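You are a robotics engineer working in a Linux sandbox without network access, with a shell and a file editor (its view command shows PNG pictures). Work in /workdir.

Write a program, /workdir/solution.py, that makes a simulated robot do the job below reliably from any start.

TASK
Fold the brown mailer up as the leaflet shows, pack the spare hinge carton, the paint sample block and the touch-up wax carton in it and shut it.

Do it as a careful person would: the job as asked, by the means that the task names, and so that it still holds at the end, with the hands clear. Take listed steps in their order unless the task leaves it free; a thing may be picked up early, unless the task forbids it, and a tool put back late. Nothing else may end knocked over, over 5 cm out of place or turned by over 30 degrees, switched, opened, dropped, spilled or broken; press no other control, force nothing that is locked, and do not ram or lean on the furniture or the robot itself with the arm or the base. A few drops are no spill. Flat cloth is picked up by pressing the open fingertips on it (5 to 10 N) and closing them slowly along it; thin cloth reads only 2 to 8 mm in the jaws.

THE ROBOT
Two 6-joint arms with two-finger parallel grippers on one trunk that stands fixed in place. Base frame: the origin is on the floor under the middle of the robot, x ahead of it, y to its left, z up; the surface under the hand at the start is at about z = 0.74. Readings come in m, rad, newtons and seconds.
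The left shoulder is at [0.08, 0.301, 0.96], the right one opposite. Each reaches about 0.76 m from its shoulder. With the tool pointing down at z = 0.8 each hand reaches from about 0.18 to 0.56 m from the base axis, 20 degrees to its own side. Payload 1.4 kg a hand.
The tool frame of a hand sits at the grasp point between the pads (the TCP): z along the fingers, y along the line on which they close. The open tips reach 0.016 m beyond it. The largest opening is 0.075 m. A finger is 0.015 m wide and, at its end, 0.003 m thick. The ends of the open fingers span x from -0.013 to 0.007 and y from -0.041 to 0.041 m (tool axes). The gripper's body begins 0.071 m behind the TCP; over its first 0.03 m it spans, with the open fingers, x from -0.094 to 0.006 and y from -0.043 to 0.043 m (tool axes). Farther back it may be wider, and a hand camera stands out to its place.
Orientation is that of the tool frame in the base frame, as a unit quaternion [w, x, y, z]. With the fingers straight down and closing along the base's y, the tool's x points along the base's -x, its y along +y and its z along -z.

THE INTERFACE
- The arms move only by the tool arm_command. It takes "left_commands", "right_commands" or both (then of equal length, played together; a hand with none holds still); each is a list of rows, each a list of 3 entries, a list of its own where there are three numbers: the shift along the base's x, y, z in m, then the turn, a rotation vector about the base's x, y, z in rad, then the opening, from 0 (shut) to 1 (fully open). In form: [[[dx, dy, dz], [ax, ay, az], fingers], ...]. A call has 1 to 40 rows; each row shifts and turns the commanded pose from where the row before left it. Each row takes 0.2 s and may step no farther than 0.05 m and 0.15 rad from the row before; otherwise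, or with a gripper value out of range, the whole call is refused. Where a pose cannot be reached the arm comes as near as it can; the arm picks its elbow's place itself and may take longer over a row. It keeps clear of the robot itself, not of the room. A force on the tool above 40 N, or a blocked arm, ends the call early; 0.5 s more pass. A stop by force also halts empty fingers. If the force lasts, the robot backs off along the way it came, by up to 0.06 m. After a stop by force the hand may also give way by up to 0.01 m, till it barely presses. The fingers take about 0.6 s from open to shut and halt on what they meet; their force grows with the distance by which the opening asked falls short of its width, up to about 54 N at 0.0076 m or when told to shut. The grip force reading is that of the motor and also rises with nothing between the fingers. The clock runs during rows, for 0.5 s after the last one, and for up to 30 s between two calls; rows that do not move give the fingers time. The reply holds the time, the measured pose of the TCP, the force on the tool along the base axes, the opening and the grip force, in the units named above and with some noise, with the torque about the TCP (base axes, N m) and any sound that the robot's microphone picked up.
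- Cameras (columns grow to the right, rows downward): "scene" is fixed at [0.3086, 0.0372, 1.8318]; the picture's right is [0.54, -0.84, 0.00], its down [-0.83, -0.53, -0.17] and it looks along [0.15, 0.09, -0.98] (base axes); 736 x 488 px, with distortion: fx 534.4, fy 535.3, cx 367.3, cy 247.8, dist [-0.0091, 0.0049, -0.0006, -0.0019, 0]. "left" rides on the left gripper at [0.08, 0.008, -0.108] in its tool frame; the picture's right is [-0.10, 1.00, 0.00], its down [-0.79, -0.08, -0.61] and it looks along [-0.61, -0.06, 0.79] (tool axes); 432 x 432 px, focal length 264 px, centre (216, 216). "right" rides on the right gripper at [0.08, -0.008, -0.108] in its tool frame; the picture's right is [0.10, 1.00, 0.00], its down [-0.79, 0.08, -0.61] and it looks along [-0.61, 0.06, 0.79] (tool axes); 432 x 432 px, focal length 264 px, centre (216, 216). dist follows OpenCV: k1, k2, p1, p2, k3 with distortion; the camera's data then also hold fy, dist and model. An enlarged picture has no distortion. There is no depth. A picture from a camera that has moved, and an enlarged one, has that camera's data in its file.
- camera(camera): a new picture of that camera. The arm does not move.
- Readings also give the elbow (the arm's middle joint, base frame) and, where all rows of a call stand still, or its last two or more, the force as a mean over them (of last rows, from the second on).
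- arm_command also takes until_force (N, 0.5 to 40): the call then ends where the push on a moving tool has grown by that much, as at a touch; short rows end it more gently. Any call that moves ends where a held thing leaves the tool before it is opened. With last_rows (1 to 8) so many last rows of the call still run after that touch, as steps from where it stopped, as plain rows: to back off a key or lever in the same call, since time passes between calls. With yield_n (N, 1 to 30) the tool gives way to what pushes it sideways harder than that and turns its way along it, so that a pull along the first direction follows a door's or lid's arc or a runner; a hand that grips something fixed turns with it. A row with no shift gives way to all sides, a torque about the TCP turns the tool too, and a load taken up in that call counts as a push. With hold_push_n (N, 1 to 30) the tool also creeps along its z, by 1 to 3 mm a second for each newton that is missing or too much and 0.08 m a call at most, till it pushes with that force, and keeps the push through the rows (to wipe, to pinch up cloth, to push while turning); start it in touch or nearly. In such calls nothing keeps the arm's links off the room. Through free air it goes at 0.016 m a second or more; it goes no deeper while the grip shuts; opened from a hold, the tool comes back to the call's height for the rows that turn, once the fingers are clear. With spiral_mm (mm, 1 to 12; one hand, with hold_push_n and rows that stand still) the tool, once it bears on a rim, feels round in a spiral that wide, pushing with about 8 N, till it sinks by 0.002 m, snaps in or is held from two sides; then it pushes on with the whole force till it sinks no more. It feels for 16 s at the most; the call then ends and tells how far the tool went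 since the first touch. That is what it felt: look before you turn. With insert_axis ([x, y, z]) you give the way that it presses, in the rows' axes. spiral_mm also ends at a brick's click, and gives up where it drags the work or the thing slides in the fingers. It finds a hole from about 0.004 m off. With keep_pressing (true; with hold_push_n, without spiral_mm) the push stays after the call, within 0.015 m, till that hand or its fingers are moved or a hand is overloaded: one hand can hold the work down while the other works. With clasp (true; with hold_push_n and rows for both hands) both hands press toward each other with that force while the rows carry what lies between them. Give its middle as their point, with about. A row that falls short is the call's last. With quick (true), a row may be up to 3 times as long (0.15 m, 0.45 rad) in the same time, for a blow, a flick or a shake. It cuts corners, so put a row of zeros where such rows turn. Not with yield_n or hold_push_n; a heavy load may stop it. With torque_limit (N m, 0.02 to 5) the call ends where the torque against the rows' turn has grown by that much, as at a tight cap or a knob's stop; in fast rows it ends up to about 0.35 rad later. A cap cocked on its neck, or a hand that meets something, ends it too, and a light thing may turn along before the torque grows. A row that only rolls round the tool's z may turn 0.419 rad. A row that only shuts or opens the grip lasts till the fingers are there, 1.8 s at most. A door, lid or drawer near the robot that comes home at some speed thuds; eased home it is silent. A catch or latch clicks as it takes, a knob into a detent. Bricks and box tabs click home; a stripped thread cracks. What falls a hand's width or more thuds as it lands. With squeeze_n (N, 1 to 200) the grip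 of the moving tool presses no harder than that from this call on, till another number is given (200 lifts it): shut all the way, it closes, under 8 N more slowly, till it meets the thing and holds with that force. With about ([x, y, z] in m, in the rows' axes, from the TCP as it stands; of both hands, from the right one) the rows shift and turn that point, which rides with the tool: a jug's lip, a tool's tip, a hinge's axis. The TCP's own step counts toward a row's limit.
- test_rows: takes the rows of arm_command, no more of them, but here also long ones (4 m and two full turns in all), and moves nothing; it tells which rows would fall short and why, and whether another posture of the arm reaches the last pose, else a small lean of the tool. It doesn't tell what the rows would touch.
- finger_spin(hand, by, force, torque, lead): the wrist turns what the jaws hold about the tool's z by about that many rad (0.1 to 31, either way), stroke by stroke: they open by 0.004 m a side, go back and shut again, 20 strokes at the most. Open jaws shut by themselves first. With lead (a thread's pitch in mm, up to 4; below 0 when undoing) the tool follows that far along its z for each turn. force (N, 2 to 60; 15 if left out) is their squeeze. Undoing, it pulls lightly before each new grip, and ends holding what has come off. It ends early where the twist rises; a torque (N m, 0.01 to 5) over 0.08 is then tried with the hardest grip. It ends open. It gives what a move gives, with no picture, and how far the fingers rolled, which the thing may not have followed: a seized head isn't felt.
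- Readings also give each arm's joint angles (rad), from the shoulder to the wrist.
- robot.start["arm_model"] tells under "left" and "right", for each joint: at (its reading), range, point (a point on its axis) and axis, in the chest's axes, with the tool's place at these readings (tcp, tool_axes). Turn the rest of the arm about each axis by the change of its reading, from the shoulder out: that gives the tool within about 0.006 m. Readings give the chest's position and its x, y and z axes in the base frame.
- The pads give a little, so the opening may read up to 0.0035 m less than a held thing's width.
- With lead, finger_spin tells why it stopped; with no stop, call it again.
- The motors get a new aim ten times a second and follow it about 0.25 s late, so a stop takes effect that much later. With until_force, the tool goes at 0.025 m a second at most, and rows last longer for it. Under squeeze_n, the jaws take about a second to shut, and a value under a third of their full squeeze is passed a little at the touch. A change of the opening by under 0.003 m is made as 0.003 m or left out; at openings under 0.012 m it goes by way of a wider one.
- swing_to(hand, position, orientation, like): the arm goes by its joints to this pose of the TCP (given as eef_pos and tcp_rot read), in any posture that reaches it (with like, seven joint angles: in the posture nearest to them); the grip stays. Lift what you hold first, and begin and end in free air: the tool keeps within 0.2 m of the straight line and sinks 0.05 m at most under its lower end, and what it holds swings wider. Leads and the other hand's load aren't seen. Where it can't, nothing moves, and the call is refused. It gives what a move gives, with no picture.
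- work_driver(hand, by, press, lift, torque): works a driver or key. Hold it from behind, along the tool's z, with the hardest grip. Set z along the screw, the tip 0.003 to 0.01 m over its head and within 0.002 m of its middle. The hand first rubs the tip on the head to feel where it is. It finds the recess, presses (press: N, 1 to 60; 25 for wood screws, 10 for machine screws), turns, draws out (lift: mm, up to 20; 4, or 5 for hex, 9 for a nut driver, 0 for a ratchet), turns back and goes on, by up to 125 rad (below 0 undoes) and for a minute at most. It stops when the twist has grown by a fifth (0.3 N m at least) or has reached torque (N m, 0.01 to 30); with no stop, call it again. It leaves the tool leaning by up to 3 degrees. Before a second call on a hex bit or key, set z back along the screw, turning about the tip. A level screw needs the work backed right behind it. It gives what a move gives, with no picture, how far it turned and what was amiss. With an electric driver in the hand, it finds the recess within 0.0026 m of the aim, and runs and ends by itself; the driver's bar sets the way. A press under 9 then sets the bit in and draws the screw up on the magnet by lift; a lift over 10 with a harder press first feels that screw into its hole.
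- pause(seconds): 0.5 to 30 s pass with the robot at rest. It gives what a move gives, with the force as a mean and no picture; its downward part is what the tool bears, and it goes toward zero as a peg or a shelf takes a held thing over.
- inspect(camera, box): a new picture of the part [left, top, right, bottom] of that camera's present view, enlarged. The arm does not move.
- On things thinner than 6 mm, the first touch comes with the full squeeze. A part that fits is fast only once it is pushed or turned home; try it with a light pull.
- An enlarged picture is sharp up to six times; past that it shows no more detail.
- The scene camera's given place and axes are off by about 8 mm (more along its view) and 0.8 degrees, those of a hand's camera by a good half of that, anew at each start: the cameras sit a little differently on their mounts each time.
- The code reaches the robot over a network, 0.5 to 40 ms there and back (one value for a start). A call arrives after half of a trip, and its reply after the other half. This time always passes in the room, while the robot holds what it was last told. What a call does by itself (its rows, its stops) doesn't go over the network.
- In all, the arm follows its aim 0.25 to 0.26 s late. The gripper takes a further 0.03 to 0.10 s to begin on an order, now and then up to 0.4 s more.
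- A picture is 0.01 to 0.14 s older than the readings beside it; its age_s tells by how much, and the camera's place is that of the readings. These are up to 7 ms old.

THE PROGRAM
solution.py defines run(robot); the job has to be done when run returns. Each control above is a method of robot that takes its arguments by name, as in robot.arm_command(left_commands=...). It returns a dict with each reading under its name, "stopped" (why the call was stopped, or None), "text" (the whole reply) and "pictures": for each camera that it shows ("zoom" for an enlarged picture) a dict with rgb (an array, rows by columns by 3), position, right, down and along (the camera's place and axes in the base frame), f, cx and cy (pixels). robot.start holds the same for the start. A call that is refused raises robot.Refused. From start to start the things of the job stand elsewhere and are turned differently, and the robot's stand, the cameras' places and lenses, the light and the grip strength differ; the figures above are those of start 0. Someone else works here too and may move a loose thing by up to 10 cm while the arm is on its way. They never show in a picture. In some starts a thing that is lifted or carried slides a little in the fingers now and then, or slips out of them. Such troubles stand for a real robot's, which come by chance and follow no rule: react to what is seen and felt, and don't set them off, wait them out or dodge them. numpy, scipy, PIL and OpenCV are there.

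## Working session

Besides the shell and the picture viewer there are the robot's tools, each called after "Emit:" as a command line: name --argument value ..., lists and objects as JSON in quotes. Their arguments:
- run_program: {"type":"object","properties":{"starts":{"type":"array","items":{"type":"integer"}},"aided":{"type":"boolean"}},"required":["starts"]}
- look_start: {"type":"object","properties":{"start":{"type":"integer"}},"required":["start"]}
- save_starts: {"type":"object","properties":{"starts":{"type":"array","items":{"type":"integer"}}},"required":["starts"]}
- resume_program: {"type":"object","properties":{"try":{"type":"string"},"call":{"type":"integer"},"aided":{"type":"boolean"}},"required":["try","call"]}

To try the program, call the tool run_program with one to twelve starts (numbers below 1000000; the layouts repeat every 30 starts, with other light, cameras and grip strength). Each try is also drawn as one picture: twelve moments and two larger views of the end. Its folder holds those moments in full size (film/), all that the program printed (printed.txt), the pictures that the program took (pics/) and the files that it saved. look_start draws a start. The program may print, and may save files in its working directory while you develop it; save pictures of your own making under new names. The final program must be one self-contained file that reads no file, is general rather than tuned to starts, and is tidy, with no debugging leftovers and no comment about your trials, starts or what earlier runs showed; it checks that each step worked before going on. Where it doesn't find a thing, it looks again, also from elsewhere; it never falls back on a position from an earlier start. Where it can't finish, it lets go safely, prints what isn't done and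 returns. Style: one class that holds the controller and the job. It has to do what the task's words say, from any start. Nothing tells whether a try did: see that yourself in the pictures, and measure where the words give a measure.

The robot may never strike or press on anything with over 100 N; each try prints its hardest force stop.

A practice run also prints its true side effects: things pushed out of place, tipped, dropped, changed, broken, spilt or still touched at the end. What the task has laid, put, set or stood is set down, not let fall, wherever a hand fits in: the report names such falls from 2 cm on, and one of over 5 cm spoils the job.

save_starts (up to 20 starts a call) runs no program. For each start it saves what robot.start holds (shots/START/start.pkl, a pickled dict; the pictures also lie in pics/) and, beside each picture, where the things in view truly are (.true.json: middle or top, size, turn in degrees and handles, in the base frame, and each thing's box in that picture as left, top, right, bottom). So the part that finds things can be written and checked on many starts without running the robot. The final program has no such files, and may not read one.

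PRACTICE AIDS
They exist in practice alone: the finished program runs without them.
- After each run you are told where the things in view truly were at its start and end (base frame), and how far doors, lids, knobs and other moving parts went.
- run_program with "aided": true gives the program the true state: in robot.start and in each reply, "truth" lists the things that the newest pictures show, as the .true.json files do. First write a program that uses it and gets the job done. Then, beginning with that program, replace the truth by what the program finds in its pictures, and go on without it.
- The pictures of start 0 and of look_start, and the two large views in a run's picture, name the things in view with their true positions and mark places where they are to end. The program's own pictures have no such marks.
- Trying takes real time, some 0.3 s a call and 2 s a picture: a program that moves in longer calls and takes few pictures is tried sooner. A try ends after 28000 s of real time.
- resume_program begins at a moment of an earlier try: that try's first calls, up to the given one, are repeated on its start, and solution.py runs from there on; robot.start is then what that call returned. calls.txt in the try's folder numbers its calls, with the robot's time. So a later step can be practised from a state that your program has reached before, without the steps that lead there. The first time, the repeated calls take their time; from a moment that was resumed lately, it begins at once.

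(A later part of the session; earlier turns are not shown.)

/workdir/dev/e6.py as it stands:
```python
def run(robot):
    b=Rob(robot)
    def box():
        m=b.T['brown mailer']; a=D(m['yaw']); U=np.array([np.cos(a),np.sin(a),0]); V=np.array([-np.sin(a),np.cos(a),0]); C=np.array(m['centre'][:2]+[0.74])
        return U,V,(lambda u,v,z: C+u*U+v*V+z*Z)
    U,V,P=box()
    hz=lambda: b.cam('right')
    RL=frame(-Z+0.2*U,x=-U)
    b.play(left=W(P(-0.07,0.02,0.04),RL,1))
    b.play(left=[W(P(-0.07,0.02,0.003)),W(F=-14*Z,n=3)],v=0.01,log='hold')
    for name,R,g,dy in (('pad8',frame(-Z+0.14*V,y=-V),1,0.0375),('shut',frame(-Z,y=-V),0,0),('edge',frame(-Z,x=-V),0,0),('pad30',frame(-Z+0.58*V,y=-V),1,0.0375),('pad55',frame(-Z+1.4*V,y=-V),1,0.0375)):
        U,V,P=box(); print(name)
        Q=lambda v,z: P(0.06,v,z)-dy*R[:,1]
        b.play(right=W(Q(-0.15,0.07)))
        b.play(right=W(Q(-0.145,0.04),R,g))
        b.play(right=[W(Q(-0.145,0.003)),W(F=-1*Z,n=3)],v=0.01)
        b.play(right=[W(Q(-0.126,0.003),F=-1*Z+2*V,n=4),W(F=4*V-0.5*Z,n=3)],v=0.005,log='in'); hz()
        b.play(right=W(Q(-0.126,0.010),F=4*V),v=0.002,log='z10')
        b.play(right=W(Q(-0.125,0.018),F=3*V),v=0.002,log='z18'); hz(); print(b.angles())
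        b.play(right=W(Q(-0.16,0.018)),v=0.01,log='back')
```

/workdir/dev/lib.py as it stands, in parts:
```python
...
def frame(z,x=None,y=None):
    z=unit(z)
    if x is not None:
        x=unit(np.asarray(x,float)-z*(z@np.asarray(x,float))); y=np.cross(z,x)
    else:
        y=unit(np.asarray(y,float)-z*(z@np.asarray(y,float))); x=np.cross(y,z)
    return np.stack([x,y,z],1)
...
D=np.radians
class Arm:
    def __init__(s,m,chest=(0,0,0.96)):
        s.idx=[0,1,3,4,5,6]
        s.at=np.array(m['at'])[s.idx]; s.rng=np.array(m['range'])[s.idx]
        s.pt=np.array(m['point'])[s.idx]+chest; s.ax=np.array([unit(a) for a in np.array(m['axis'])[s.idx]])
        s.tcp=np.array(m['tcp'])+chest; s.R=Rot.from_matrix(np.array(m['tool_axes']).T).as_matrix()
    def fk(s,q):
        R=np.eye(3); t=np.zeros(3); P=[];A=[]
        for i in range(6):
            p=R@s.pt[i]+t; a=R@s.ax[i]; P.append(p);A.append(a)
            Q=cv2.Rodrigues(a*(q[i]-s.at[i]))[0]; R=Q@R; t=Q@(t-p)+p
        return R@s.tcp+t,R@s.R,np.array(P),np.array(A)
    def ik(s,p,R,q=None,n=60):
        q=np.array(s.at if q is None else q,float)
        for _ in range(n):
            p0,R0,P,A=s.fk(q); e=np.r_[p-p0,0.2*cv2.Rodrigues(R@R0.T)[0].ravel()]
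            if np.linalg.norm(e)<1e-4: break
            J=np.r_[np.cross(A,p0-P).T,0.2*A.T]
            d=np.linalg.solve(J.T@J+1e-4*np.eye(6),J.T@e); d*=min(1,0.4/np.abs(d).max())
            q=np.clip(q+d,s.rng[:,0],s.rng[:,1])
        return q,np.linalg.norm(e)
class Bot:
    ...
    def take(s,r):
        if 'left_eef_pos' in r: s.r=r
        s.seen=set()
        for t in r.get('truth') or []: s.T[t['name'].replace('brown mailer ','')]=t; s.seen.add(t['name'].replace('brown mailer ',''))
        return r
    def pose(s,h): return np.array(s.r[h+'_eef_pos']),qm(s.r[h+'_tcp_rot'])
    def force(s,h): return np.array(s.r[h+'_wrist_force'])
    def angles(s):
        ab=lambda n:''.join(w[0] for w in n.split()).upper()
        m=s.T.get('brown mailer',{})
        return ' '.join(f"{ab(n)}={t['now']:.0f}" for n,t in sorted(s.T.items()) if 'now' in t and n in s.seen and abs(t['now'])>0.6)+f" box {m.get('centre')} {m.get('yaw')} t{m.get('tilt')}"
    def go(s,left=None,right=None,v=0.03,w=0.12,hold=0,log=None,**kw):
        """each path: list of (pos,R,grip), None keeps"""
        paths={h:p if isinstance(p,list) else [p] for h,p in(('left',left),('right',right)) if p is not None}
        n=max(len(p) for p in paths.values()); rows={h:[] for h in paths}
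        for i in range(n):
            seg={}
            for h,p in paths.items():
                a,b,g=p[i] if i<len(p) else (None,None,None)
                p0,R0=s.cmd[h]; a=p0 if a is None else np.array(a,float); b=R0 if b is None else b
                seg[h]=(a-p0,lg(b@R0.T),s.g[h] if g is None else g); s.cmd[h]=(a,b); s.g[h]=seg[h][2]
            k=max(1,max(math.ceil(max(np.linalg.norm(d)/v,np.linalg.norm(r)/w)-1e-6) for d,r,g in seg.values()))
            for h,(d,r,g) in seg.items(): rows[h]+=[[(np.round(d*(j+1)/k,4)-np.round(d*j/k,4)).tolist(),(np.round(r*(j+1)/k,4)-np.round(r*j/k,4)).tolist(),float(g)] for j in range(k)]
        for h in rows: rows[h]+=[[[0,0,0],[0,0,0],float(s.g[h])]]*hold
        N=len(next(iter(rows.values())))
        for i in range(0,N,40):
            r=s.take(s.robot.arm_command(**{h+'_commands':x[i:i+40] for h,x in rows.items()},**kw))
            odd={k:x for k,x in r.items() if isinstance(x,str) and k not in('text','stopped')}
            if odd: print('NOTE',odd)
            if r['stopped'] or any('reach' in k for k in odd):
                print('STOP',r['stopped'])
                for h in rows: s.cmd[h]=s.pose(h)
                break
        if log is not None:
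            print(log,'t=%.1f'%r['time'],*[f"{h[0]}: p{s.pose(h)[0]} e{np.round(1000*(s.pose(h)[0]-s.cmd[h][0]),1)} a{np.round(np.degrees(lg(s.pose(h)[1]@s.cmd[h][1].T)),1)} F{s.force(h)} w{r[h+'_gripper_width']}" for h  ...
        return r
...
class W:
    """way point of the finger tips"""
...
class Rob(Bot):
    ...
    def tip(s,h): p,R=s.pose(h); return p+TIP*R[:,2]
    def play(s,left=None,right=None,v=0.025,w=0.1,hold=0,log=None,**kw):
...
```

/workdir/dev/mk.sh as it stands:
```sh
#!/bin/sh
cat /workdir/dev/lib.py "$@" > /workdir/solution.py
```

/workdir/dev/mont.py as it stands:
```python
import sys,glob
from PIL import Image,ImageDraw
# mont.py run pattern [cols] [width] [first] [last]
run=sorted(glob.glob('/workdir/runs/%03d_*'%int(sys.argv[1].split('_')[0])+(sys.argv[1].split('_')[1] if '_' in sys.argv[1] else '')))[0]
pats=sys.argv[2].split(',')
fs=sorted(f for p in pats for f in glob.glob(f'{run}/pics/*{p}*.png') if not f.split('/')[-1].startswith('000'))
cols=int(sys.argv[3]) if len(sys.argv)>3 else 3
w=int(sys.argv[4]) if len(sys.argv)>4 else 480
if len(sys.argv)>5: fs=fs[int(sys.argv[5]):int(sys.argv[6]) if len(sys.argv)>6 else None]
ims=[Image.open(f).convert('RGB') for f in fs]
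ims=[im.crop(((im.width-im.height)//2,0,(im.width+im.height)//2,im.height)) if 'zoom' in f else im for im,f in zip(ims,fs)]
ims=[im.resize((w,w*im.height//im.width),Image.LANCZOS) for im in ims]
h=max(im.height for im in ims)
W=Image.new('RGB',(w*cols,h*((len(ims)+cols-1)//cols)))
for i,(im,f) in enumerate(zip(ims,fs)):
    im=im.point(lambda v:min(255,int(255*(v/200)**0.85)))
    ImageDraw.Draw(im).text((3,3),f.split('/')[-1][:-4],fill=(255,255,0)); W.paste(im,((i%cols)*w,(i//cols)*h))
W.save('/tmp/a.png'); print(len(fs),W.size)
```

Emit:
run_program --starts '[0]' --aided true

```text
start 0: the program ran to its end; ended at 38 s after 47 calls; force stops 0; side effects: spares is still touched; picture: runs/014_start0/film.png
truly, at the start (base frame, m): brown mailer middle [0.43, 0.126, 0.741], turned -92.0 degrees; spare hinge carton middle [0.588, 0.294, 0.75], turned 22.0 degrees; brown mailer inside top [0.434, 0.126, 0.743], turned -92.0 degrees; paint sample block middle [0.302, 0.42, 0.748], turned -84.0 degrees; touch-up wax carton middle [0.298, -0.154, 0.749], turned -122.0 degrees; brown mailer right front ear middle [0.332, 0.002, 0.741], turned to -0.0 degrees (shut 90.0, open 0.0); brown mailer front wall middle [0.336, 0.13, 0.741], turned to 0.0 degrees (shut 90.0, open 0.0); brown mailer right outer wall middle [0.424, -0.01, 0.741], turned to 0.0 degrees (shut 90.0, open 0.0); brown mailer right wall top middle [0.423, -0.045, 0.741], turned to 0.0 degrees (shut 90.0, open 0.0); brown mailer right inner wall middle [0.422, -0.081, 0.741], turned to 0.0 degrees (shut 90.0, open 0.0); brown mailer left front ear middle [0.342, 0.257, 0.741], turned to -0.0 degrees (shut 90.0, open 0.0); brown mailer left wall top middle [0.436, 0.298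, 0.741], turned to 0.0 degrees (shut 90.0, open 0.0); brown mailer left inner wall middle [0.438, 0.333, 0.741], turned to 0.0 degrees (shut 90.0, open 0.0); brown mailer left outer wall middle [0.435, 0.262, 0.741], turned to 0.0 degrees (shut 90.0, open 0.0); brown mailer right back ear middle [0.517, -0.005, 0.741], turned to 0.0 degrees (shut 90.0, open 0.0); brown mailer back wall middle [0.524, 0.123, 0.741], turned to -0.0 degrees (shut 90.0, open 0.0)
truly, at the end (base frame, m): brown mailer middle [0.431, 0.126, 0.742], turned -92.0 degrees; spare hinge carton middle [0.588, 0.294, 0.75], turned 22.0 degrees; brown mailer inside top [0.435, 0.125, 0.743], turned -92.0 degrees; paint sample block middle [0.302, 0.42, 0.748], turned -84.0 degrees; touch-up wax carton middle [0.298, -0.154, 0.749], turned -122.0 degrees; brown mailer left outer wall middle [0.435, 0.262, 0.742], turned to 0.0 degrees (shut 90.0, open 0.0); brown mailer front wall middle [0.337, 0.128, 0.742], turned to 0.0 degrees (shut 90.0, open 0.0); brown mailer left wall top middle [0.436, 0.297, 0.742], turned to -0.0 degrees (shut 90.0, open 0.0); brown mailer left back ear middle [0.527, 0.25, 0.742], turned to 0.0 degrees (shut 90.0, open 0.0); brown mailer right front ear middle [0.335, 0.001, 0.742], turned to 0.0 degrees (shut 90.0, open 0.0); brown mailer left front ear middle [0.342, 0.256, 0.742], turned to 0.0 degrees (shut 90.0, open 0.0); brown mailer back wall middle [0.525, 0.123, 0.741], turned to 0.0 degrees (shut 90.0, open 0.0); brown mailer left inner wall middle [0.437, 0.333, 0.742], turned to -0.0 degrees (shut 90.0, open 0.0); brown mailer right outer wall middle [0.427, -0.01, 0.742], turned to 0.0 degrees (shut 90.0, open 0.0); brown mailer right wall top middle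 [0.426, -0.046, 0.742], turned to -0.0 degrees (shut 90.0, open 0.0); brown mailer left lid wing middle [0.621, 0.237, 0.742], turned to 0.0 degrees (shut 90.0, open 0.0)
truly, parts that move: brown mailer right front ear turns from 90 (shut) to 0 (open) degrees: -0 at the start, -0 to -0 on the way, 0 at the end; brown mailer front wall turns from 90 (shut) to 0 (open) degrees: 0 at the start, 0 to 0 on the way, 0 at the end; brown mailer right outer wall turns from 90 (shut) to 0 (open) degrees: 0 at the start, 0 to 0 on the way, 0 at the end; brown mailer right wall top turns from 90 (shut) to 0 (open) degrees: 0 at the start, 0 to 0 on the way, -0 at the end; brown mailer right inner wall turns from 90 (shut) to 0 (open) degrees: 0 at the start, 0 to 0 on the way, 0 at the end; brown mailer left front ear turns from 90 (shut) to 0 (open) degrees: -0 at the start, -0 to -0 on the way, 0 at the end; brown mailer left wall top turns from 90 (shut) to 0 (open) degrees: 0 at the start, 0 to 0 on the way, -0 at the end; brown mailer left inner wall turns from 90 (shut) to 0 (open) degrees: 0 at the start, 0 to 0 on the way, -0 at the end
f reach, approached as far as the arm can': 'row 1 (row 1: the arm would meet the other arm; short by 0.002 m and 0.14 rad)'}
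STOP None
NOTE {'right hand out of reach, approached as far as the arm can': 'row 1 (row 1: the arm would meet the other arm; short by 0.002 m and 0.14 rad)'}
STOP None
in r: e[-15   7  26] F[0 0 0]  box [0.431, 0.126, 0.742] -92.0 t0
NOTE {'right hand out of reach, approached as far as the arm can': 'row 1 (row 1: the arm would meet the other arm; short by 0.003 m and 0.14 rad)'}
STOP None
z10 r: e[-15   7  19] F[ 0  0 -1]  box [0.431, 0.126, 0.742] -92.0 t0
NOTE {'right hand out of reach, approached as far as the arm can': 'row 1 (row 1: the arm would meet the other arm; short by 0.003 m and 0.157 rad)'}
STOP None
z18 r: e[-16   7  11] F[0 1 0]  box [0.431, 0.126, 0.742] -92.0 t0
 box [0.431, 0.126, 0.742] -92.0 t0
NOTE {'right hand out of reach, approached as far as the arm can': 'row 1 (row 1: the arm would meet the other arm; short by 0.001 m and 0.14 rad)'}
STOP None
back r: e[19  6 11] F[ 0  0 -2]  box [0.431, 0.126, 0.742] -92.0 t0
pad55
NOTE {'right hand out of reach, approached as far as the arm can': 'row 1 (row 1: the arm would meet the other arm; short by 0.003 m and 0.157 rad)'}
STOP None
NOTE {'right hand out of reach, approached as far as the arm can': 'row 1 (row 1: the arm would meet the other arm; short by 0.003 m and 0.14 rad)'}
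STOP None
NOTE {'right hand out of reach, approached as far as the arm can': 'row 1 (row 1: the arm would meet the other arm; short by 0.003 m and 0.14 rad)'}
STOP None
NOTE {'right hand out of reach, approached as far as the arm can': 'row 1 (row 1: the arm would meet the other arm; short by 0.003 m and 0.157 rad)'}
STOP None
in r: e[-4  7 14] F[ 0  0 -1]  box [0.431, 0.126, 0.742] -92.0 t0
NOTE {'right hand out of reach, approached as far as the arm can': 'row 1 (row 1: the arm would meet the other arm; short by 0.002 m and 0.14 rad)'}
STOP None
z10 r: e[-4  7  7] F[ 0 -1 -1]  box [0.431, 0.126, 0.742] -92.0 t0
NOTE {'right hand out of reach, approached as far as the arm can': 'row 1 (row 1: the arm would meet the other arm; short by 0.0 m and 0.14 rad)'}
STOP None
z18 r: e[-5  7  0] F[0 1 0]  box [0.431, 0.126, 0.742] -92.0 t0
 box [0.431, 0.126, 0.742] -92.0 t0
NOTE {'right hand out of reach, approached as far as the arm can': 'row 1 (row 1: the arm would meet the other arm; short by 0.001 m and 0.14 rad)'}
STOP None
back r: e[30  6  0] F[-1  1  0]  box [0.431, 0.126, 0.742] -92.0 t0
```

```bash
cd /workdir; head -8 runs/014_start0/printed.txt; python3 dev/mont.py 14 right,zoom 5 320
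```

```text
hold l: e[-5  0  2] F[-2  0 18]  box [0.43, 0.126, 0.742] -92.0 t0
pad8
NOTE {'right hand out of reach, approached as far as the arm can': 'row 6 (row 6: the arm would meet the other arm; short by 0.005 m and 0.0 rad)'}
STOP None
NOTE {'right hand out of reach, approached as far as the arm can': 'row 1 (row 1: the arm would meet the other arm; short by 0.009 m and 0.105 rad)'}
STOP None
NOTE {'right hand out of reach, approached as far as the arm can': 'row 1 (row 1: the arm would meet the other arm; short by 0.005 m and 0.14 rad)'}
STOP None
10 (1600, 640)
```

View /tmp/a.png

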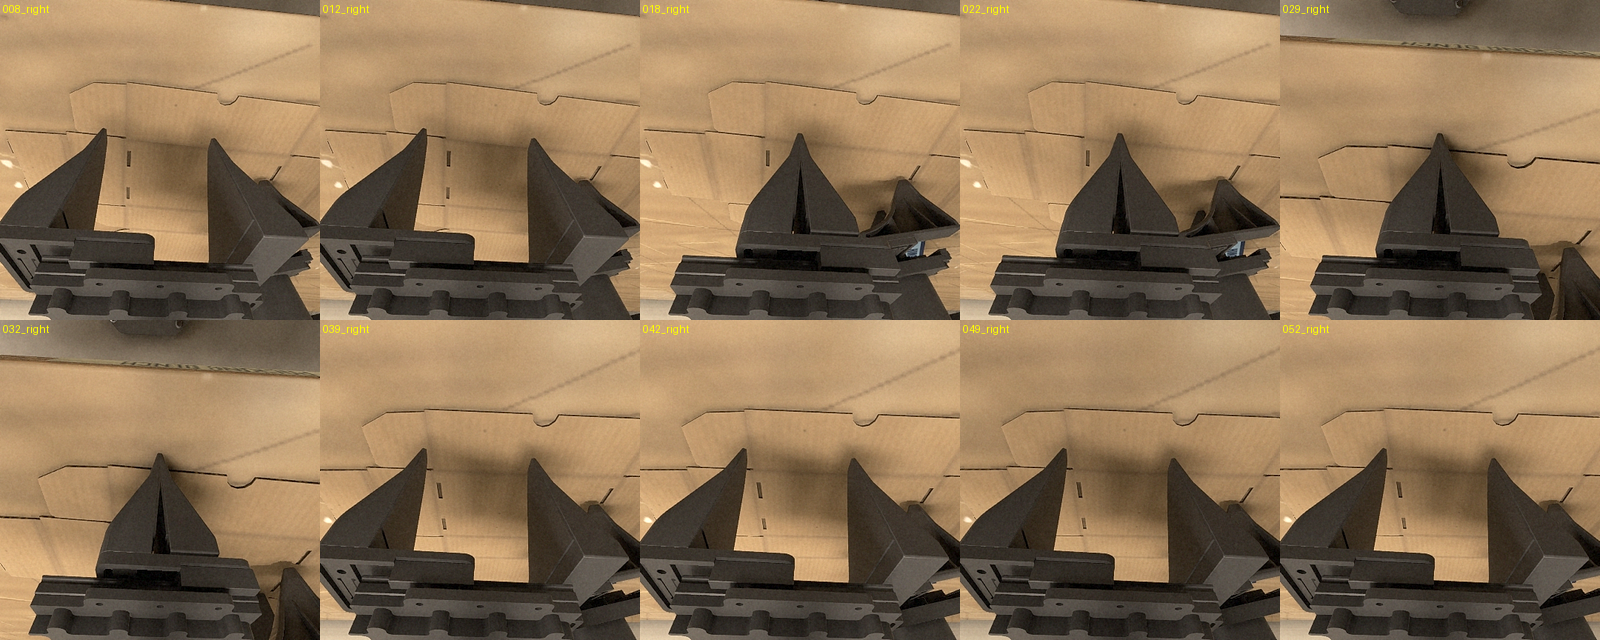

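```bash
cd /workdir; python3 - <<'EOF'
s=open('dev/lib.py').read()
s=s.replace("""                print('STOP',r['stopped'])
""","""                print('STOP',r['stopped'])
                if 'until_force' not in kw: raise Halt()
""").replace("class Arm:","class Halt(Exception): pass\nclass Arm:")
s+='''
def run(robot):
    try: main(robot)
    except Halt: print('halted')
'''
open('dev/lib.py','w').write(s)
s=open('dev/e6.py').read()
s=s.replace("def run(","def main(").replace("-Z+0.2*U","-Z+0.6*U").replace("-0.07,0.02","-0.085,0.02").replace("-14*Z","-10*Z").replace("P(0.06,v,z)","P(0.08,v,z)")
s=s.replace("""    b.play(left=W(P(-0.085,0.02,0.04),RL,1))""","""    b.play(left=W(P(-0.085,0.02,0.04),RL,1),right=W(P(0.12,-0.15,0.1)))""")
open('dev/e6.py','w').write(s)
EOF
dev/mk.sh dev/e6.py
```

```text
(no output)
```

Emit:
run_program --starts '[0]' --aided true

```text
start 0: the program ran to its end; ended at 60 s after 41 calls; force stops 0; side effects: spares is still touched; picture: runs/015_start0/film.png
truly, at the start (base frame, m): brown mailer middle [0.43, 0.126, 0.741], turned -92.0 degrees; spare hinge carton middle [0.588, 0.294, 0.75], turned 22.0 degrees; brown mailer inside top [0.434, 0.126, 0.743], turned -92.0 degrees; paint sample block middle [0.302, 0.42, 0.748], turned -84.0 degrees; touch-up wax carton middle [0.298, -0.154, 0.749], turned -122.0 degrees; brown mailer right front ear middle [0.332, 0.002, 0.741], turned to -0.0 degrees (shut 90.0, open 0.0); brown mailer front wall middle [0.336, 0.13, 0.741], turned to 0.0 degrees (shut 90.0, open 0.0); brown mailer right outer wall middle [0.424, -0.01, 0.741], turned to 0.0 degrees (shut 90.0, open 0.0); brown mailer right wall top middle [0.423, -0.045, 0.741], turned to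 0.0 degrees (shut 90.0, open 0.0); brown mailer right inner wall middle [0.422, -0.081, 0.741], turned to 0.0 degrees (shut 90.0, open 0.0); brown mailer left front ear middle [0.342, 0.257, 0.741], turned to -0.0 degrees (shut 90.0, open 0.0); brown mailer left wall top middle [0.436, 0.298, 0.741], turned to 0.0 degrees (shut 90.0, open 0.0); brown mailer left inner wall middle [0.438, 0.333, 0.741], turned to 0.0 degrees (shut 90.0, open 0.0); brown mailer left outer wall middle [0.435, 0.262, 0.741], turned to 0.0 degrees (shut 90.0, open 0.0); brown mailer right back ear middle [0.517, -0.005, 0.741], turned to 0.0 degrees (shut 90.0, open 0.0); brown mailer back wall middle [0.524, 0.123, 0.741], turned to -0.0 degrees (shut 90.0, open 0.0)
truly, at the end (base frame, m): brown mailer middle [0.449, 0.116, 0.742], turned -82.0 degrees; spare hinge carton middle [0.583, 0.302, 0.75], turned 28.0 degrees; brown mailer inside top [0.453, 0.117, 0.743], turned -82.0 degrees; paint sample block middle [0.302, 0.42, 0.748], turned -84.0 degrees; touch-up wax carton middle [0.298, -0.154, 0.749], turned -122.0 degrees; brown mailer left outer wall middle [0.431, 0.251, 0.742], turned to 0.0 degrees (shut 90.0, open 0.0); brown mailer left wall top middle [0.426, 0.287, 0.742], turned to -0.0 degrees (shut 90.0, open 0.0); brown mailer right front ear middle [0.375, -0.022, 0.742], turned to 0.0 degrees (shut 90.0, open 0.0); brown mailer left back ear middle [0.524, 0.255, 0.742], turned to 0.0 degrees (shut 90.0, open 0.0); brown mailer left inner wall middle [0.421, 0.322, 0.742], turned to -0.0 degrees (shut 90.0, open 0.0); brown mailer front wall middle [0.356, 0.104, 0.742], turned to 1.2 degrees (shut 90.0, open 0.0); brown mailer left front ear middle [0.34, 0.23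, 0.742], turned to 0.0 degrees (shut 90.0, open 0.0); brown mailer back wall middle [0.542, 0.129, 0.741], turned to 0.0 degrees (shut 90.0, open 0.0); brown mailer right outer wall middle [0.468, -0.018, 0.742], turned to 0.0 degrees (shut 90.0, open 0.0); brown mailer right wall top middle [0.473, -0.054, 0.742], turned to -0.0 degrees (shut 90.0, open 0.0); brown mailer left lid wing middle [0.619, 0.257, 0.742], turned to 0.5 degrees (shut 90.0, open 0.0)
truly, parts that move: brown mailer right front ear turns from 90 (shut) to 0 (open) degrees: -0 at the start, -0 to -0 on the way, 0 at the end; brown mailer front wall turns from 90 (shut) to 0 (open) degrees: 0 at the start, 0 to 1.3 on the way, 1.2 at the end; brown mailer right outer wall turns from 90 (shut) to 0 (open) degrees: 0 at the start, 0 to 0 on the way, 0 at the end; brown mailer right wall top turns from 90 (shut) to 0 (open) degrees: 0 at the start, 0 to 0 on the way, -0 at the end; brown mailer right inner wall turns from 90 (shut) to 0 (open) degrees: 0 at the start, 0 to 0 on the way, -0 at the end; brown mailer left front ear turns from 90 (shut) to 0 (open) degrees: -0 at the start, -0 to -0 on the way, 0 at the end; brown mailer left wall top turns from 90 (shut) to 0 (open) degrees: 0 at the start, 0 to 0 on the way, -0 at the end; brown mailer left inner wall turns from 90 (shut) to 0 (open) degrees: 0 at the start, 0 to 0 on the way, -0 at the end
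hold l: e[-4  2  3] F[-1  2 15]  box [0.43, 0.126, 0.742] -92.0 t0
pad8
in r: e[ 6 -8  0] F[-5 -6  1]  box [0.433, 0.124, 0.742] -90.0 t0
z10 r: e[  9 -10  -4] F[-2 -2 -2]  box [0.435, 0.123, 0.742] -89.0 t0
z18 r: e[17  0  0] F[ 0 -1 -2]  box [0.436, 0.123, 0.742] -89.0 t0
 box [0.436, 0.123, 0.742] -89.0 t0
back r: e[ 3 -4 -3] F[ 1  3 -2]  box [0.436, 0.123, 0.742] -89.0 t0
shut
in r: e[ 6 -5  0] F[-4 -5  0]  box [0.44, 0.12, 0.742] -87.0 t0
z10 r: e[12 -3 -3] F[-1  0 -2] FW=1 box [0.443, 0.119, 0.742] -85.0 t0
z18 r: e[19  3 -1] F[ 0  0 -2] FW=1 box [0.443, 0.119, 0.742] -85.0 t0
FW=1 box [0.443, 0.119, 0.742] -85.0 t0
back r: e[-2 -3 -4] F[ 3  4 -1] FW=1 box [0.443, 0.119, 0.742] -85.0 t0
edge
in r: e[ 1 -4  0] F[-7 -5  1]  box [0.448, 0.117, 0.742] -83.0 t0
z10 r: e[ 2 -4 -5] F[-3 -3 -3] FW=1 box [0.448, 0.117, 0.742] -83.0 t0
z18 r: e[17  4  2] F[-1 -1 -1] FW=1 box [0.448, 0.117, 0.742] -82.0 t0
FW=1 box [0.448, 0.117, 0.742] -82.0 t0
back r: e[-2 -3 -3] F[ 3  4 -2] FW=1 box [0.448, 0.117, 0.742] -82.0 t0
pad30
in r: e[ 0 -4  0] F[-5 -5  2]  box [0.448, 0.117, 0.742] -82.0 t0
z10 r: e[ 1 -4 -5] F[-3 -1 -3] FW=1 box [0.449, 0.117, 0.742] -82.0 t0
z18 r: e[10  4  4] F[ 0  2 -1] FW=1 box [0.449, 0.116, 0.742] -82.0 t0
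FW=1 box [0.449, 0.116, 0.742] -82.0 t0
back r: e[ 1  0 -3] F[ 1  4 -2] FW=1 box [0.449, 0.116, 0.742] -82.0 t0
pad55
NOTE {'right hand out of reach, approached as far as the arm can': "row 4 (row 4: the arm would meet the robot's body; short by 0.003 m and 0.0 rad)"}
STOP None
halted
```

```bash
cd /workdir; python3 dev/mont.py 15 right,zoom 5 320
```

```text
8 (1600, 640)
```

View /tmp/a.png

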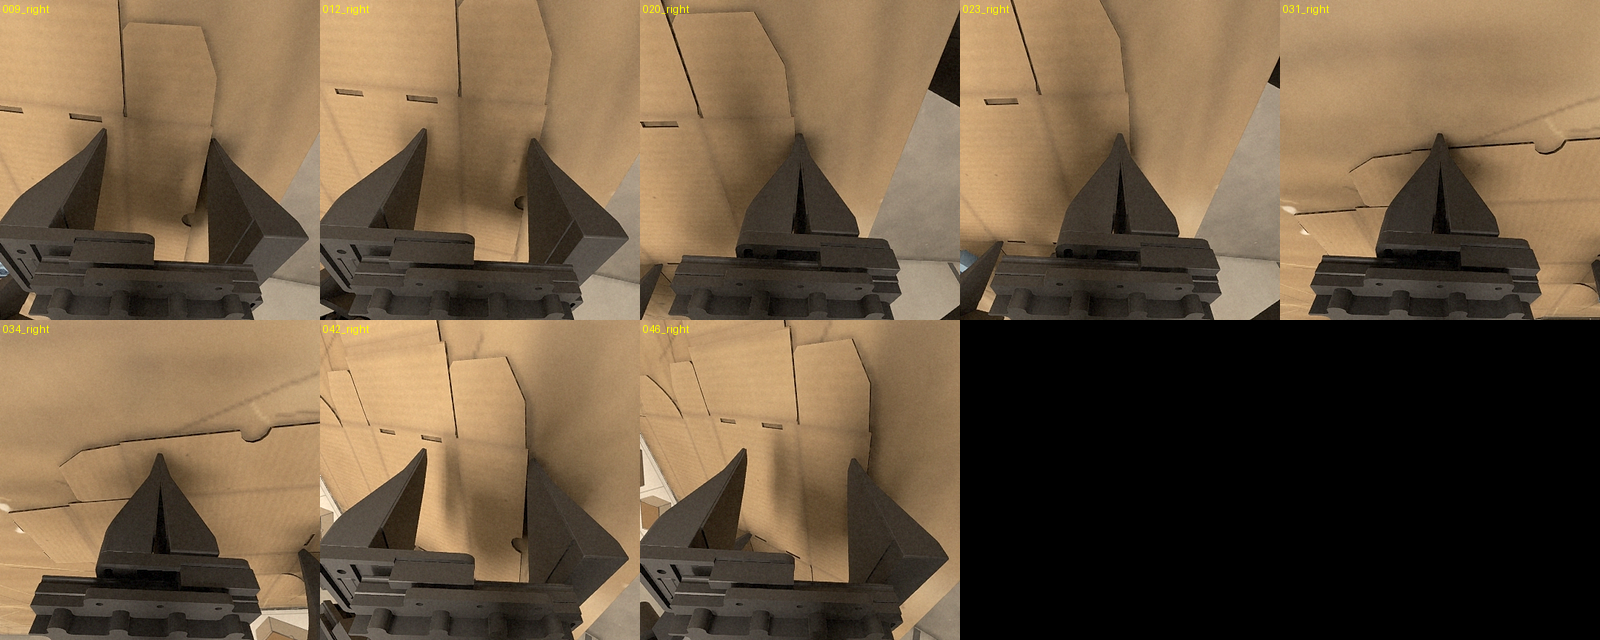

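```bash
cd /workdir; python3 - <<'EOF'
s=open('dev/lib.py').read()
s=s.replace("def force(s,h): return np.array(s.r[h+'_wrist_force'])","def force(s,h): return np.array(s.r.get(h+'_mean force',s.r[h+'_wrist_force']))")
s=s.replace("""f"{ab(n)}={t['now']:.0f}" for""","""f"{ab(n)}={t['now']:.{0 if t['now']>9 else 1}f}" for""").replace("abs(t['now'])>0.6","abs(t['now'])>0.25")
s=s.replace("""f" box {m.get('centre')} {m.get('yaw')} t{m.get('tilt')}\"""","""" @%d,%d,%d/%d"%(*(1000*np.array(m['centre'])).round(),m['yaw'])+(f" t{m['tilt']}" if m['tilt'] else '')""")
s+='''
def boxframe(b):
    m=b.T['brown mailer']; a=D(m['yaw']); U=np.array([np.cos(a),np.sin(a),0]); V=np.array([-np.sin(a),np.cos(a),0]); C=np.array(m['centre'][:2]+[0.74])
    return U,V,(lambda u,v,z: C+u*U+v*V+z*Z)
'''
open('dev/lib.py','w').write(s)
EOF
cat > dev/e6.py <<'EOF'
def main(robot):
    b=Rob(robot)
    U,V,P=boxframe(b)
    hz=lambda: b.take(robot.inspect(camera='right',box=[130,100,400,260]))
    RL=frame(-Z+0.3*U,x=-U)
    b.play(left=W(P(-0.05,0.0,0.04),RL,1),right=W(P(0.26,0,0.1)))
    b.play(left=[W(P(-0.05,0.0,0.003)),W(F=-14*Z,n=3)],v=0.01,log='hold')
    for name,R,g,dy,f in (('pad15',frame(-Z-0.27*U,y=-U),1,-0.0375,5),('edge',frame(-Z,x=U),0,0,5)):
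        U,V,P=boxframe(b); print(name)
        Q=lambda u,z: P(u,0,z)-dy*R[:,1]
        b.play(right=W(Q(0.255,0.04),R,g))
        b.play(right=[W(Q(0.255,0.003)),W(F=-1*Z,n=3)],v=0.01,hold=3,log='dn')
        b.play(right=[W(Q(0.238,0.003),F=-1*Z-2*U,n=4),W(F=-f*U-0.5*Z,n=3)],v=0.005,hold=3,log='in'); hz()
        for z in (0.004,0.006,0.008,0.010,0.013,0.017,0.024):
            b.play(right=W(Q(0.238,z),F=-f*U),v=0.001,hold=3,log='z%d'%(z*1000))
            if z in(0.008,0.013,0.024): hz()
        b.play(right=W(Q(0.27,0.02)),v=0.01,log='back')
EOF
dev/mk.sh dev/e6.py
```

```text
(no output)
```

Emit:
run_program --starts '[0]' --aided true

```text
start 0: the program ran to its end; ended at 49 s after 32 calls; force stops 0; side effects: spares is still touched; picture: runs/016_start0/film.png
truly, at the start (base frame, m): brown mailer middle [0.43, 0.126, 0.741], turned -92.0 degrees; spare hinge carton middle [0.588, 0.294, 0.75], turned 22.0 degrees; brown mailer inside top [0.434, 0.126, 0.743], turned -92.0 degrees; paint sample block middle [0.302, 0.42, 0.748], turned -84.0 degrees; touch-up wax carton middle [0.298, -0.154, 0.749], turned -122.0 degrees; brown mailer right front ear middle [0.332, 0.002, 0.741], turned to -0.0 degrees (shut 90.0, open 0.0); brown mailer front wall middle [0.336, 0.13, 0.741], turned to 0.0 degrees (shut 90.0, open 0.0); brown mailer right outer wall middle [0.424, -0.01, 0.741], turned to 0.0 degrees (shut 90.0, open 0.0); brown mailer right wall top middle [0.423, -0.045, 0.741], turned to 0.0 degrees (shut 90.0, open 0.0); brown mailer right inner wall middle [0.422, -0.081, 0.741], turned to 0.0 degrees (shut 90.0, open 0.0); brown mailer left front ear middle [0.342, 0.257, 0.741], turned to -0.0 degrees (shut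 90.0, open 0.0); brown mailer left wall top middle [0.436, 0.298, 0.741], turned to 0.0 degrees (shut 90.0, open 0.0); brown mailer left inner wall middle [0.438, 0.333, 0.741], turned to 0.0 degrees (shut 90.0, open 0.0); brown mailer left outer wall middle [0.435, 0.262, 0.741], turned to 0.0 degrees (shut 90.0, open 0.0); brown mailer right back ear middle [0.517, -0.005, 0.741], turned to 0.0 degrees (shut 90.0, open 0.0); brown mailer back wall middle [0.524, 0.123, 0.741], turned to -0.0 degrees (shut 90.0, open 0.0)
truly, at the end (base frame, m): brown mailer middle [0.43, 0.126, 0.741], turned -92.0 degrees; spare hinge carton middle [0.588, 0.294, 0.75], turned 22.0 degrees; brown mailer inside top [0.434, 0.126, 0.743], turned -92.0 degrees; paint sample block middle [0.302, 0.42, 0.748], turned -84.0 degrees; touch-up wax carton middle [0.298, -0.154, 0.749], turned -122.0 degrees; brown mailer right inner wall middle [0.422, -0.081, 0.742], turned to 0.0 degrees (shut 90.0, open 0.0); brown mailer left outer wall middle [0.435, 0.262, 0.741], turned to 0.0 degrees (shut 90.0, open 0.0); brown mailer right wall top middle [0.423, -0.046, 0.742], turned to -0.0 degrees (shut 90.0, open 0.0); brown mailer left wall top middle [0.437, 0.298, 0.742], turned to -0.0 degrees (shut 90.0, open 0.0); brown mailer left front ear middle [0.342, 0.257, 0.741], turned to 0.0 degrees (shut 90.0, open 0.0); brown mailer front wall middle [0.336, 0.13, 0.742], turned to -0.0 degrees (shut 90.0, open 0.0); brown mailer left back ear middle [0.527, 0.25, 0.741], turned to 0.0 degrees (shut 90.0, open 0.0); brown mailer back wall middle [0.524, 0.123, 0.741], turned to 0.0 degrees (shut 90.0, open 0.0); brown mailer right outer wall middle [0.425, -0.01, 0.742], turned to -0.0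 degrees (shut 90.0, open 0.0); brown mailer left inner wall middle [0.438, 0.333, 0.742], turned to -0.0 degrees (shut 90.0, open 0.0); brown mailer right back ear middle [0.518, -0.005, 0.742], turned to 0.0 degrees (shut 90.0, open 0.0)
truly, parts that move: brown mailer right front ear turns from 90 (shut) to 0 (open) degrees: -0 at the start, -0 to -0 on the way, -0 at the end; brown mailer front wall turns from 90 (shut) to 0 (open) degrees: 0 at the start, 0 to 0 on the way, -0 at the end; brown mailer right outer wall turns from 90 (shut) to 0 (open) degrees: 0 at the start, 0 to 0 on the way, -0 at the end; brown mailer right wall top turns from 90 (shut) to 0 (open) degrees: 0 at the start, 0 to 0 on the way, -0 at the end; brown mailer right inner wall turns from 90 (shut) to 0 (open) degrees: 0 at the start, 0 to 0 on the way, 0 at the end; brown mailer left front ear turns from 90 (shut) to 0 (open) degrees: -0 at the start, -0 to -0 on the way, 0 at the end; brown mailer left wall top turns from 90 (shut) to 0 (open) degrees: 0 at the start, 0 to 0 on the way, -0 at the end; brown mailer left inner wall turns from 90 (shut) to 0 (open) degrees: 0 at the start, 0 to 0 on the way, -0 at the end
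hold l: e[-4  1  2] F[-1  0 19]  @430,126,741/-92
pad15
dn r: e[-3 -2 -3] F[0 0 1]  @430,126,741/-92
in r: e[0 5 0] F[-4 -5  1]  @430,126,741/-92
z4 r: e[ 0 22  5] F[-2 -1  0]  @430,126,741/-92
z6 r: e[ 0 23  4] F[ 0  0 -2]  @430,126,741/-92
z8 r: e[ 1 23  4] F[ 0  0 -2]  @430,126,741/-92
z10 r: e[ 2 24  4] F[ 0  0 -2]  @430,126,741/-92
z13 r: e[ 4 25  5] F[ 1  0 -2]  @430,126,741/-92
z17 r: e[ 3 24  4] F[-1  0 -2]  @430,126,741/-92
z24 r: e[ 4 25  4] F[ 0  0 -2]  @430,126,741/-92
back r: e[ 2  5 -2] F[ 4  1 -1]  @430,126,741/-92
edge
dn r: e[-1  0 -1] F[0 0 2]  @430,126,741/-92
in r: e[ 3 26  0] F[-3 -2  1]  @430,126,741/-92
z4 r: e[ 7 28  2] F[-2 -1  0]  @430,126,741/-92
z6 r: e[ 7 29  1] F[ 0 -1 -2]  @430,126,741/-92
z8 r: e[ 8 29 -1] F[-1 -1 -2]  @430,126,741/-92
z10 r: e[ 8 30 -1] F[ 0  0 -2]  @430,126,741/-92
z13 r: e[10 30  0] F[ 0 -1 -2]  @430,126,741/-92
z17 r: e[ 9 30 -1] F[ 0 -1 -2]  @430,126,741/-92
z24 r: e[ 9 30 -1] F[ 0 -1 -2]  @430,126,741/-92
back r: e[ 2  3 -3] F[ 4  2 -1]  @430,126,741/-92
```

```bash
cd /workdir; python3 dev/mont.py 16 right,zoom 4 400
```

```text
8 (1600, 800)
```

View /tmp/a.png

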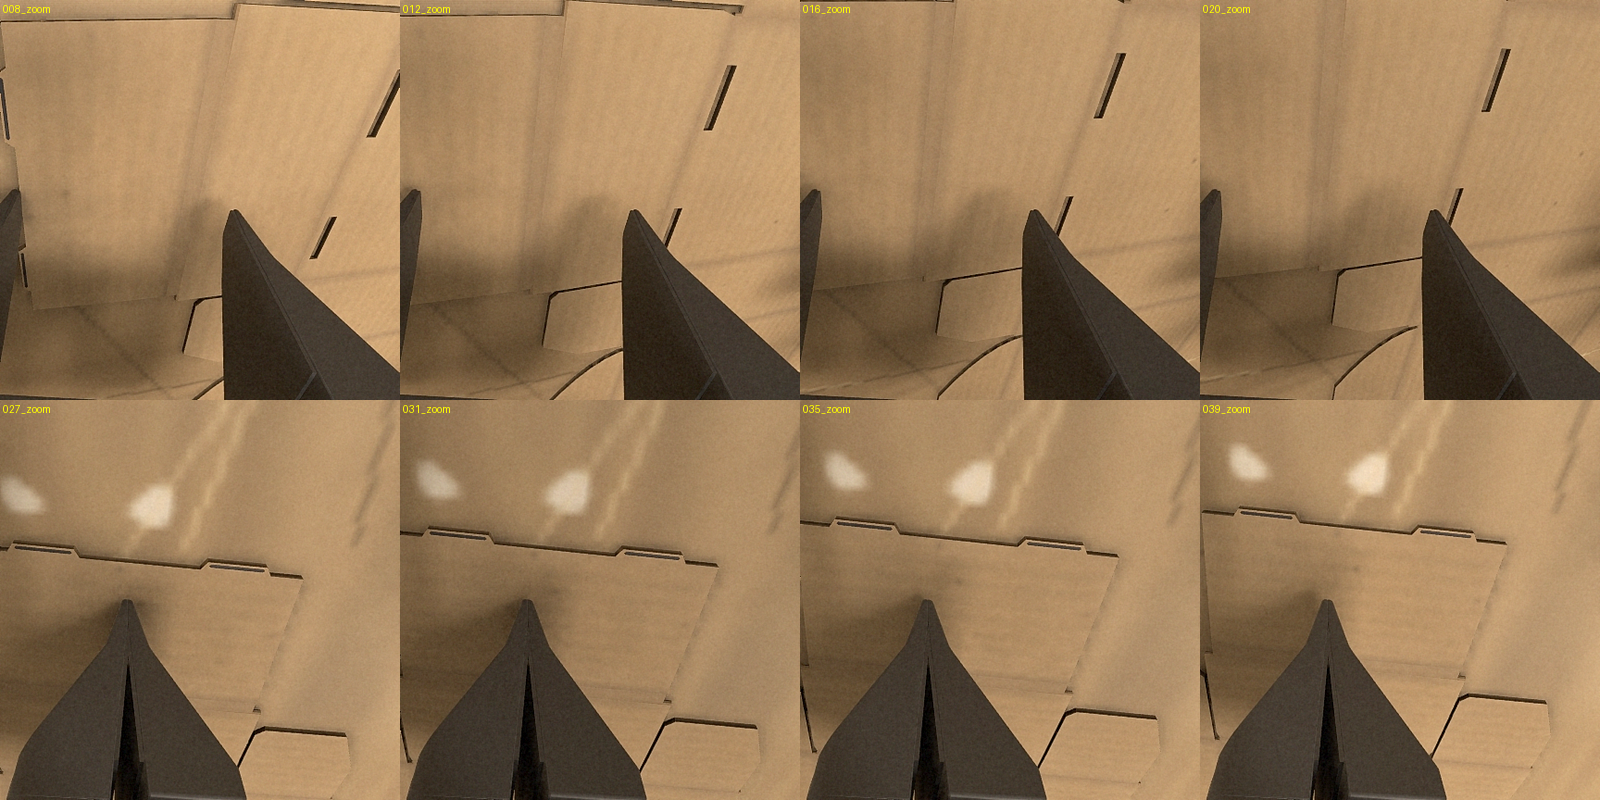

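```bash
cd /workdir; cat > dev/e6.py <<'EOF'
def main(robot):
    b=Rob(robot)
    U,V,P=boxframe(b)
    hz=lambda: b.take(robot.inspect(camera='right',box=[100,120,260,250]))
    RL=frame(-Z+0.3*U,x=-U)
    b.play(left=W(P(-0.05,0.0,0.04),RL,1),right=W(P(0.26,0,0.1)))
    b.play(left=[W(P(-0.05,0.0,0.003)),W(F=-14*Z,n=3)],v=0.01)
    for name,R,g,dy,f in (('pad15',frame(-Z-0.27*U,y=-U),1,-0.0375,5),('edge',frame(-Z,x=U),0,0,5)):
        U,V,P=boxframe(b); print(name)
        Q=lambda u,z: P(u,0,z)-dy*R[:,1]
        b.play(right=W(Q(0.25,0.04),R,g))
        b.play(right=[W(Q(0.25,0.0)),W(F=-3*Z,n=3)],v=0.01,hold=3,log='dn')
        z0=(b.tip('right')+dy*R[:,1])[2]-0.74
        b.play(right=[W(Q(0.238,z0),F=-2.5*Z-3*U,n=4),W(F=-f*U-2.5*Z,n=3)],v=0.005,hold=3,log='in'); hz()
        for z in (-0.002,0.0,0.002,0.004,0.007,0.010,0.015,0.024):
            b.play(right=W(Q(0.238,z0+z),F=-f*U),v=0.001,hold=3,log='z%d'%(z*1000))
            if z in(0.002,0.007,0.024): hz()
        b.play(right=W(Q(0.27,0.02)),v=0.01)
EOF
dev/mk.sh dev/e6.py
```

```text
(no output)
```

Emit:
run_program --starts '[0]' --aided true

```text
start 0: the program ran to its end; ended at 53 s after 34 calls; force stops 0; side effects: spares is still touched; picture: runs/017_start0/film.png
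truly, at the start (base frame, m): brown mailer middle [0.43, 0.126, 0.741], turned -92.0 degrees; spare hinge carton middle [0.588, 0.294, 0.75], turned 22.0 degrees; brown mailer inside top [0.434, 0.126, 0.743], turned -92.0 degrees; paint sample block middle [0.302, 0.42, 0.748], turned -84.0 degrees; touch-up wax carton middle [0.298, -0.154, 0.749], turned -122.0 degrees; brown mailer right front ear middle [0.332, 0.002, 0.741], turned to -0.0 degrees (shut 90.0, open 0.0); brown mailer front wall middle [0.336, 0.13, 0.741], turned to 0.0 degrees (shut 90.0, open 0.0); brown mailer right outer wall middle [0.424, -0.01, 0.741], turned to 0.0 degrees (shut 90.0, open 0.0); brown mailer right wall top middle [0.423, -0.045, 0.741], turned to 0.0 degrees (shut 90.0, open 0.0); brown mailer right inner wall middle [0.422, -0.081, 0.741], turned to 0.0 degrees (shut 90.0, open 0.0); brown mailer left front ear middle [0.342, 0.257, 0.741], turned to -0.0 degrees (shut 90.0, open 0.0); brown mailer left wall top middle [0.436, 0.298, 0.741], turned to 0.0 degrees (shut 90.0, open 0.0); brown mailer left inner wall middle [0.438, 0.333, 0.741], turned to 0.0 degrees (shut 90.0, open 0.0); brown mailer left outer wall middle [0.435, 0.262, 0.741], turned to 0.0 degrees (shut 90.0, open 0.0); brown mailer right back ear middle [0.517, -0.005, 0.741], turned to 0.0 degrees (shut 90.0, open 0.0); brown mailer back wall middle [0.524, 0.123, 0.741], turned to -0.0 degrees (shut 90.0, open 0.0)
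truly, at the end (base frame, m): brown mailer middle [0.43, 0.127, 0.741], turned -92.0 degrees; spare hinge carton middle [0.588, 0.294, 0.75], turned 22.0 degrees; brown mailer inside top [0.434, 0.126, 0.743], turned -92.0 degrees; paint sample block middle [0.302, 0.42, 0.748], turned -84.0 degrees; touch-up wax carton middle [0.298, -0.154, 0.749], turned -122.0 degrees; brown mailer right inner wall middle [0.422, -0.08, 0.742], turned to 0.6 degrees (shut 90.0, open 0.0); brown mailer left outer wall middle [0.435, 0.262, 0.741], turned to 0.0 degrees (shut 90.0, open 0.0); brown mailer right wall top middle [0.423, -0.045, 0.742], turned to 0.4 degrees (shut 90.0, open 0.0); brown mailer left wall top middle [0.437, 0.298, 0.742], turned to -0.0 degrees (shut 90.0, open 0.0); brown mailer left front ear middle [0.342, 0.257, 0.741], turned to 0.0 degrees (shut 90.0, open 0.0); brown mailer front wall middle [0.336, 0.13, 0.742], turned to -0.0 degrees (shut 90.0, open 0.0); brown mailer left back ear middle [0.528, 0.25, 0.741], turned to 0.0 degrees (shut 90.0, open 0.0); brown mailer back wall middle [0.524, 0.123, 0.741], turned to 0.0 degrees (shut 90.0, open 0.0); brown mailer right outer wall middle [0.425, -0.009, 0.741], turned to -0.0 degrees (shut 90.0, open 0.0); brown mailer left inner wall middle [0.438, 0.334, 0.742], turned to -0.0 degrees (shut 90.0, open 0.0); brown mailer right front ear middle [0.332, 0.003, 0.742], turned to -0.0 degrees (shut 90.0, open 0.0)
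truly, parts that move: brown mailer right front ear turns from 90 (shut) to 0 (open) degrees: -0 at the start, -0 to -0 on the way, -0 at the end; brown mailer front wall turns from 90 (shut) to 0 (open) degrees: 0 at the start, 0 to 0 on the way, -0 at the end; brown mailer right outer wall turns from 90 (shut) to 0 (open) degrees: 0 at the start, 0 to 4.4 on the way, -0 at the end; brown mailer right wall top turns from 90 (shut) to 0 (open) degrees: 0 at the start, 0 to 4.7 on the way, 0.4 at the end; brown mailer right inner wall turns from 90 (shut) to 0 (open) degrees: 0 at the start, 0 to 4.4 on the way, 0.6 at the end; brown mailer left front ear turns from 90 (shut) to 0 (open) degrees: -0 at the start, -0 to -0 on the way, 0 at the end; brown mailer left wall top turns from 90 (shut) to 0 (open) degrees: 0 at the start, 0 to 0 on the way, -0 at the end; brown mailer left inner wall turns from 90 (shut) to 0 (open) degrees: 0 at the start, 0 to 0 on the way, -0 at the end
pad15
dn r: e[-4 -2 -1] F[2 1 7]  @430,126,741/-92
in r: e[-4  5  1] F[-4 -5  3]  @430,126,741/-92
z-2 r: e[-4  6  3] F[-4 -5  3]  @430,126,741/-92
z0 r: e[-4  5  3] F[-3 -5 -1]  @430,126,741/-92
z2 r: e[-4  5  2] F[-3 -5 -1] ROW=0.6 @430,126,741/-92
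z4 r: e[-4  5  0] F[-2 -5 -2] ROW=0.8 @430,126,741/-92
z7 r: e[-4  5 -2] F[ 0 -4 -2] ROW=1.0 @430,126,741/-92
z10 r: e[-4  6 -2] F[ 0 -3 -2] RIW=0.3 ROW=1.7 RWT=0.5 @430,126,741/-92
z15 r: e[-4  6 -3] F[-1 -3 -2] RIW=1.2 ROW=2.6 RWT=1.4 @430,126,741/-92
z24 r: e[-3  7 -4] F[-1 -4 -2] RIW=2.8 ROW=4.4 RWT=3.1 @430,126,741/-92
edge
dn r: e[-3 -1 -2] F[0 0 6] RIW=0.9 RWT=0.7 @430,126,741/-92
in r: e[-4 -2  1] F[-4 -8  4] RIW=0.9 RWT=0.7 @430,126,741/-92
z-2 r: e[-3 -2  3] F[-3 -7  4] RIW=0.9 RWT=0.7 @430,126,741/-92
z0 r: e[-3 -1  2] F[-2 -6 -1] RIW=0.9 RWT=0.8 @430,126,741/-92
z2 r: e[-3 -1  0] F[-2 -7 -1] RIW=0.9 RWT=0.8 @430,126,741/-92
z4 r: e[-3 -1 -1] F[-1 -6 -1] RIW=0.9 RWT=0.8 @430,126,741/-92
z7 r: e[-3 -1 -4] F[-1 -6 -2] RIW=0.9 ROW=0.3 RWT=0.9 @430,126,741/-92
z10 r: e[-3  0 -5] F[-1 -5 -2] RIW=1.1 ROW=0.7 RWT=1.1 @430,126,741/-92
z15 r: e[-3  0 -3] F[-1 -5 -2] RIW=2.6 ROW=1.9 RWT=2.7 @430,126,741/-92
z24 r: e[-3  1 -3] F[-1 -4 -2] RIW=4.4 ROW=3.8 RWT=4.7 @430,127,741/-92
```

```bash
cd /workdir; python3 dev/mont.py 17 right,zoom 4 300
```

```text
8 (1200, 600)
```

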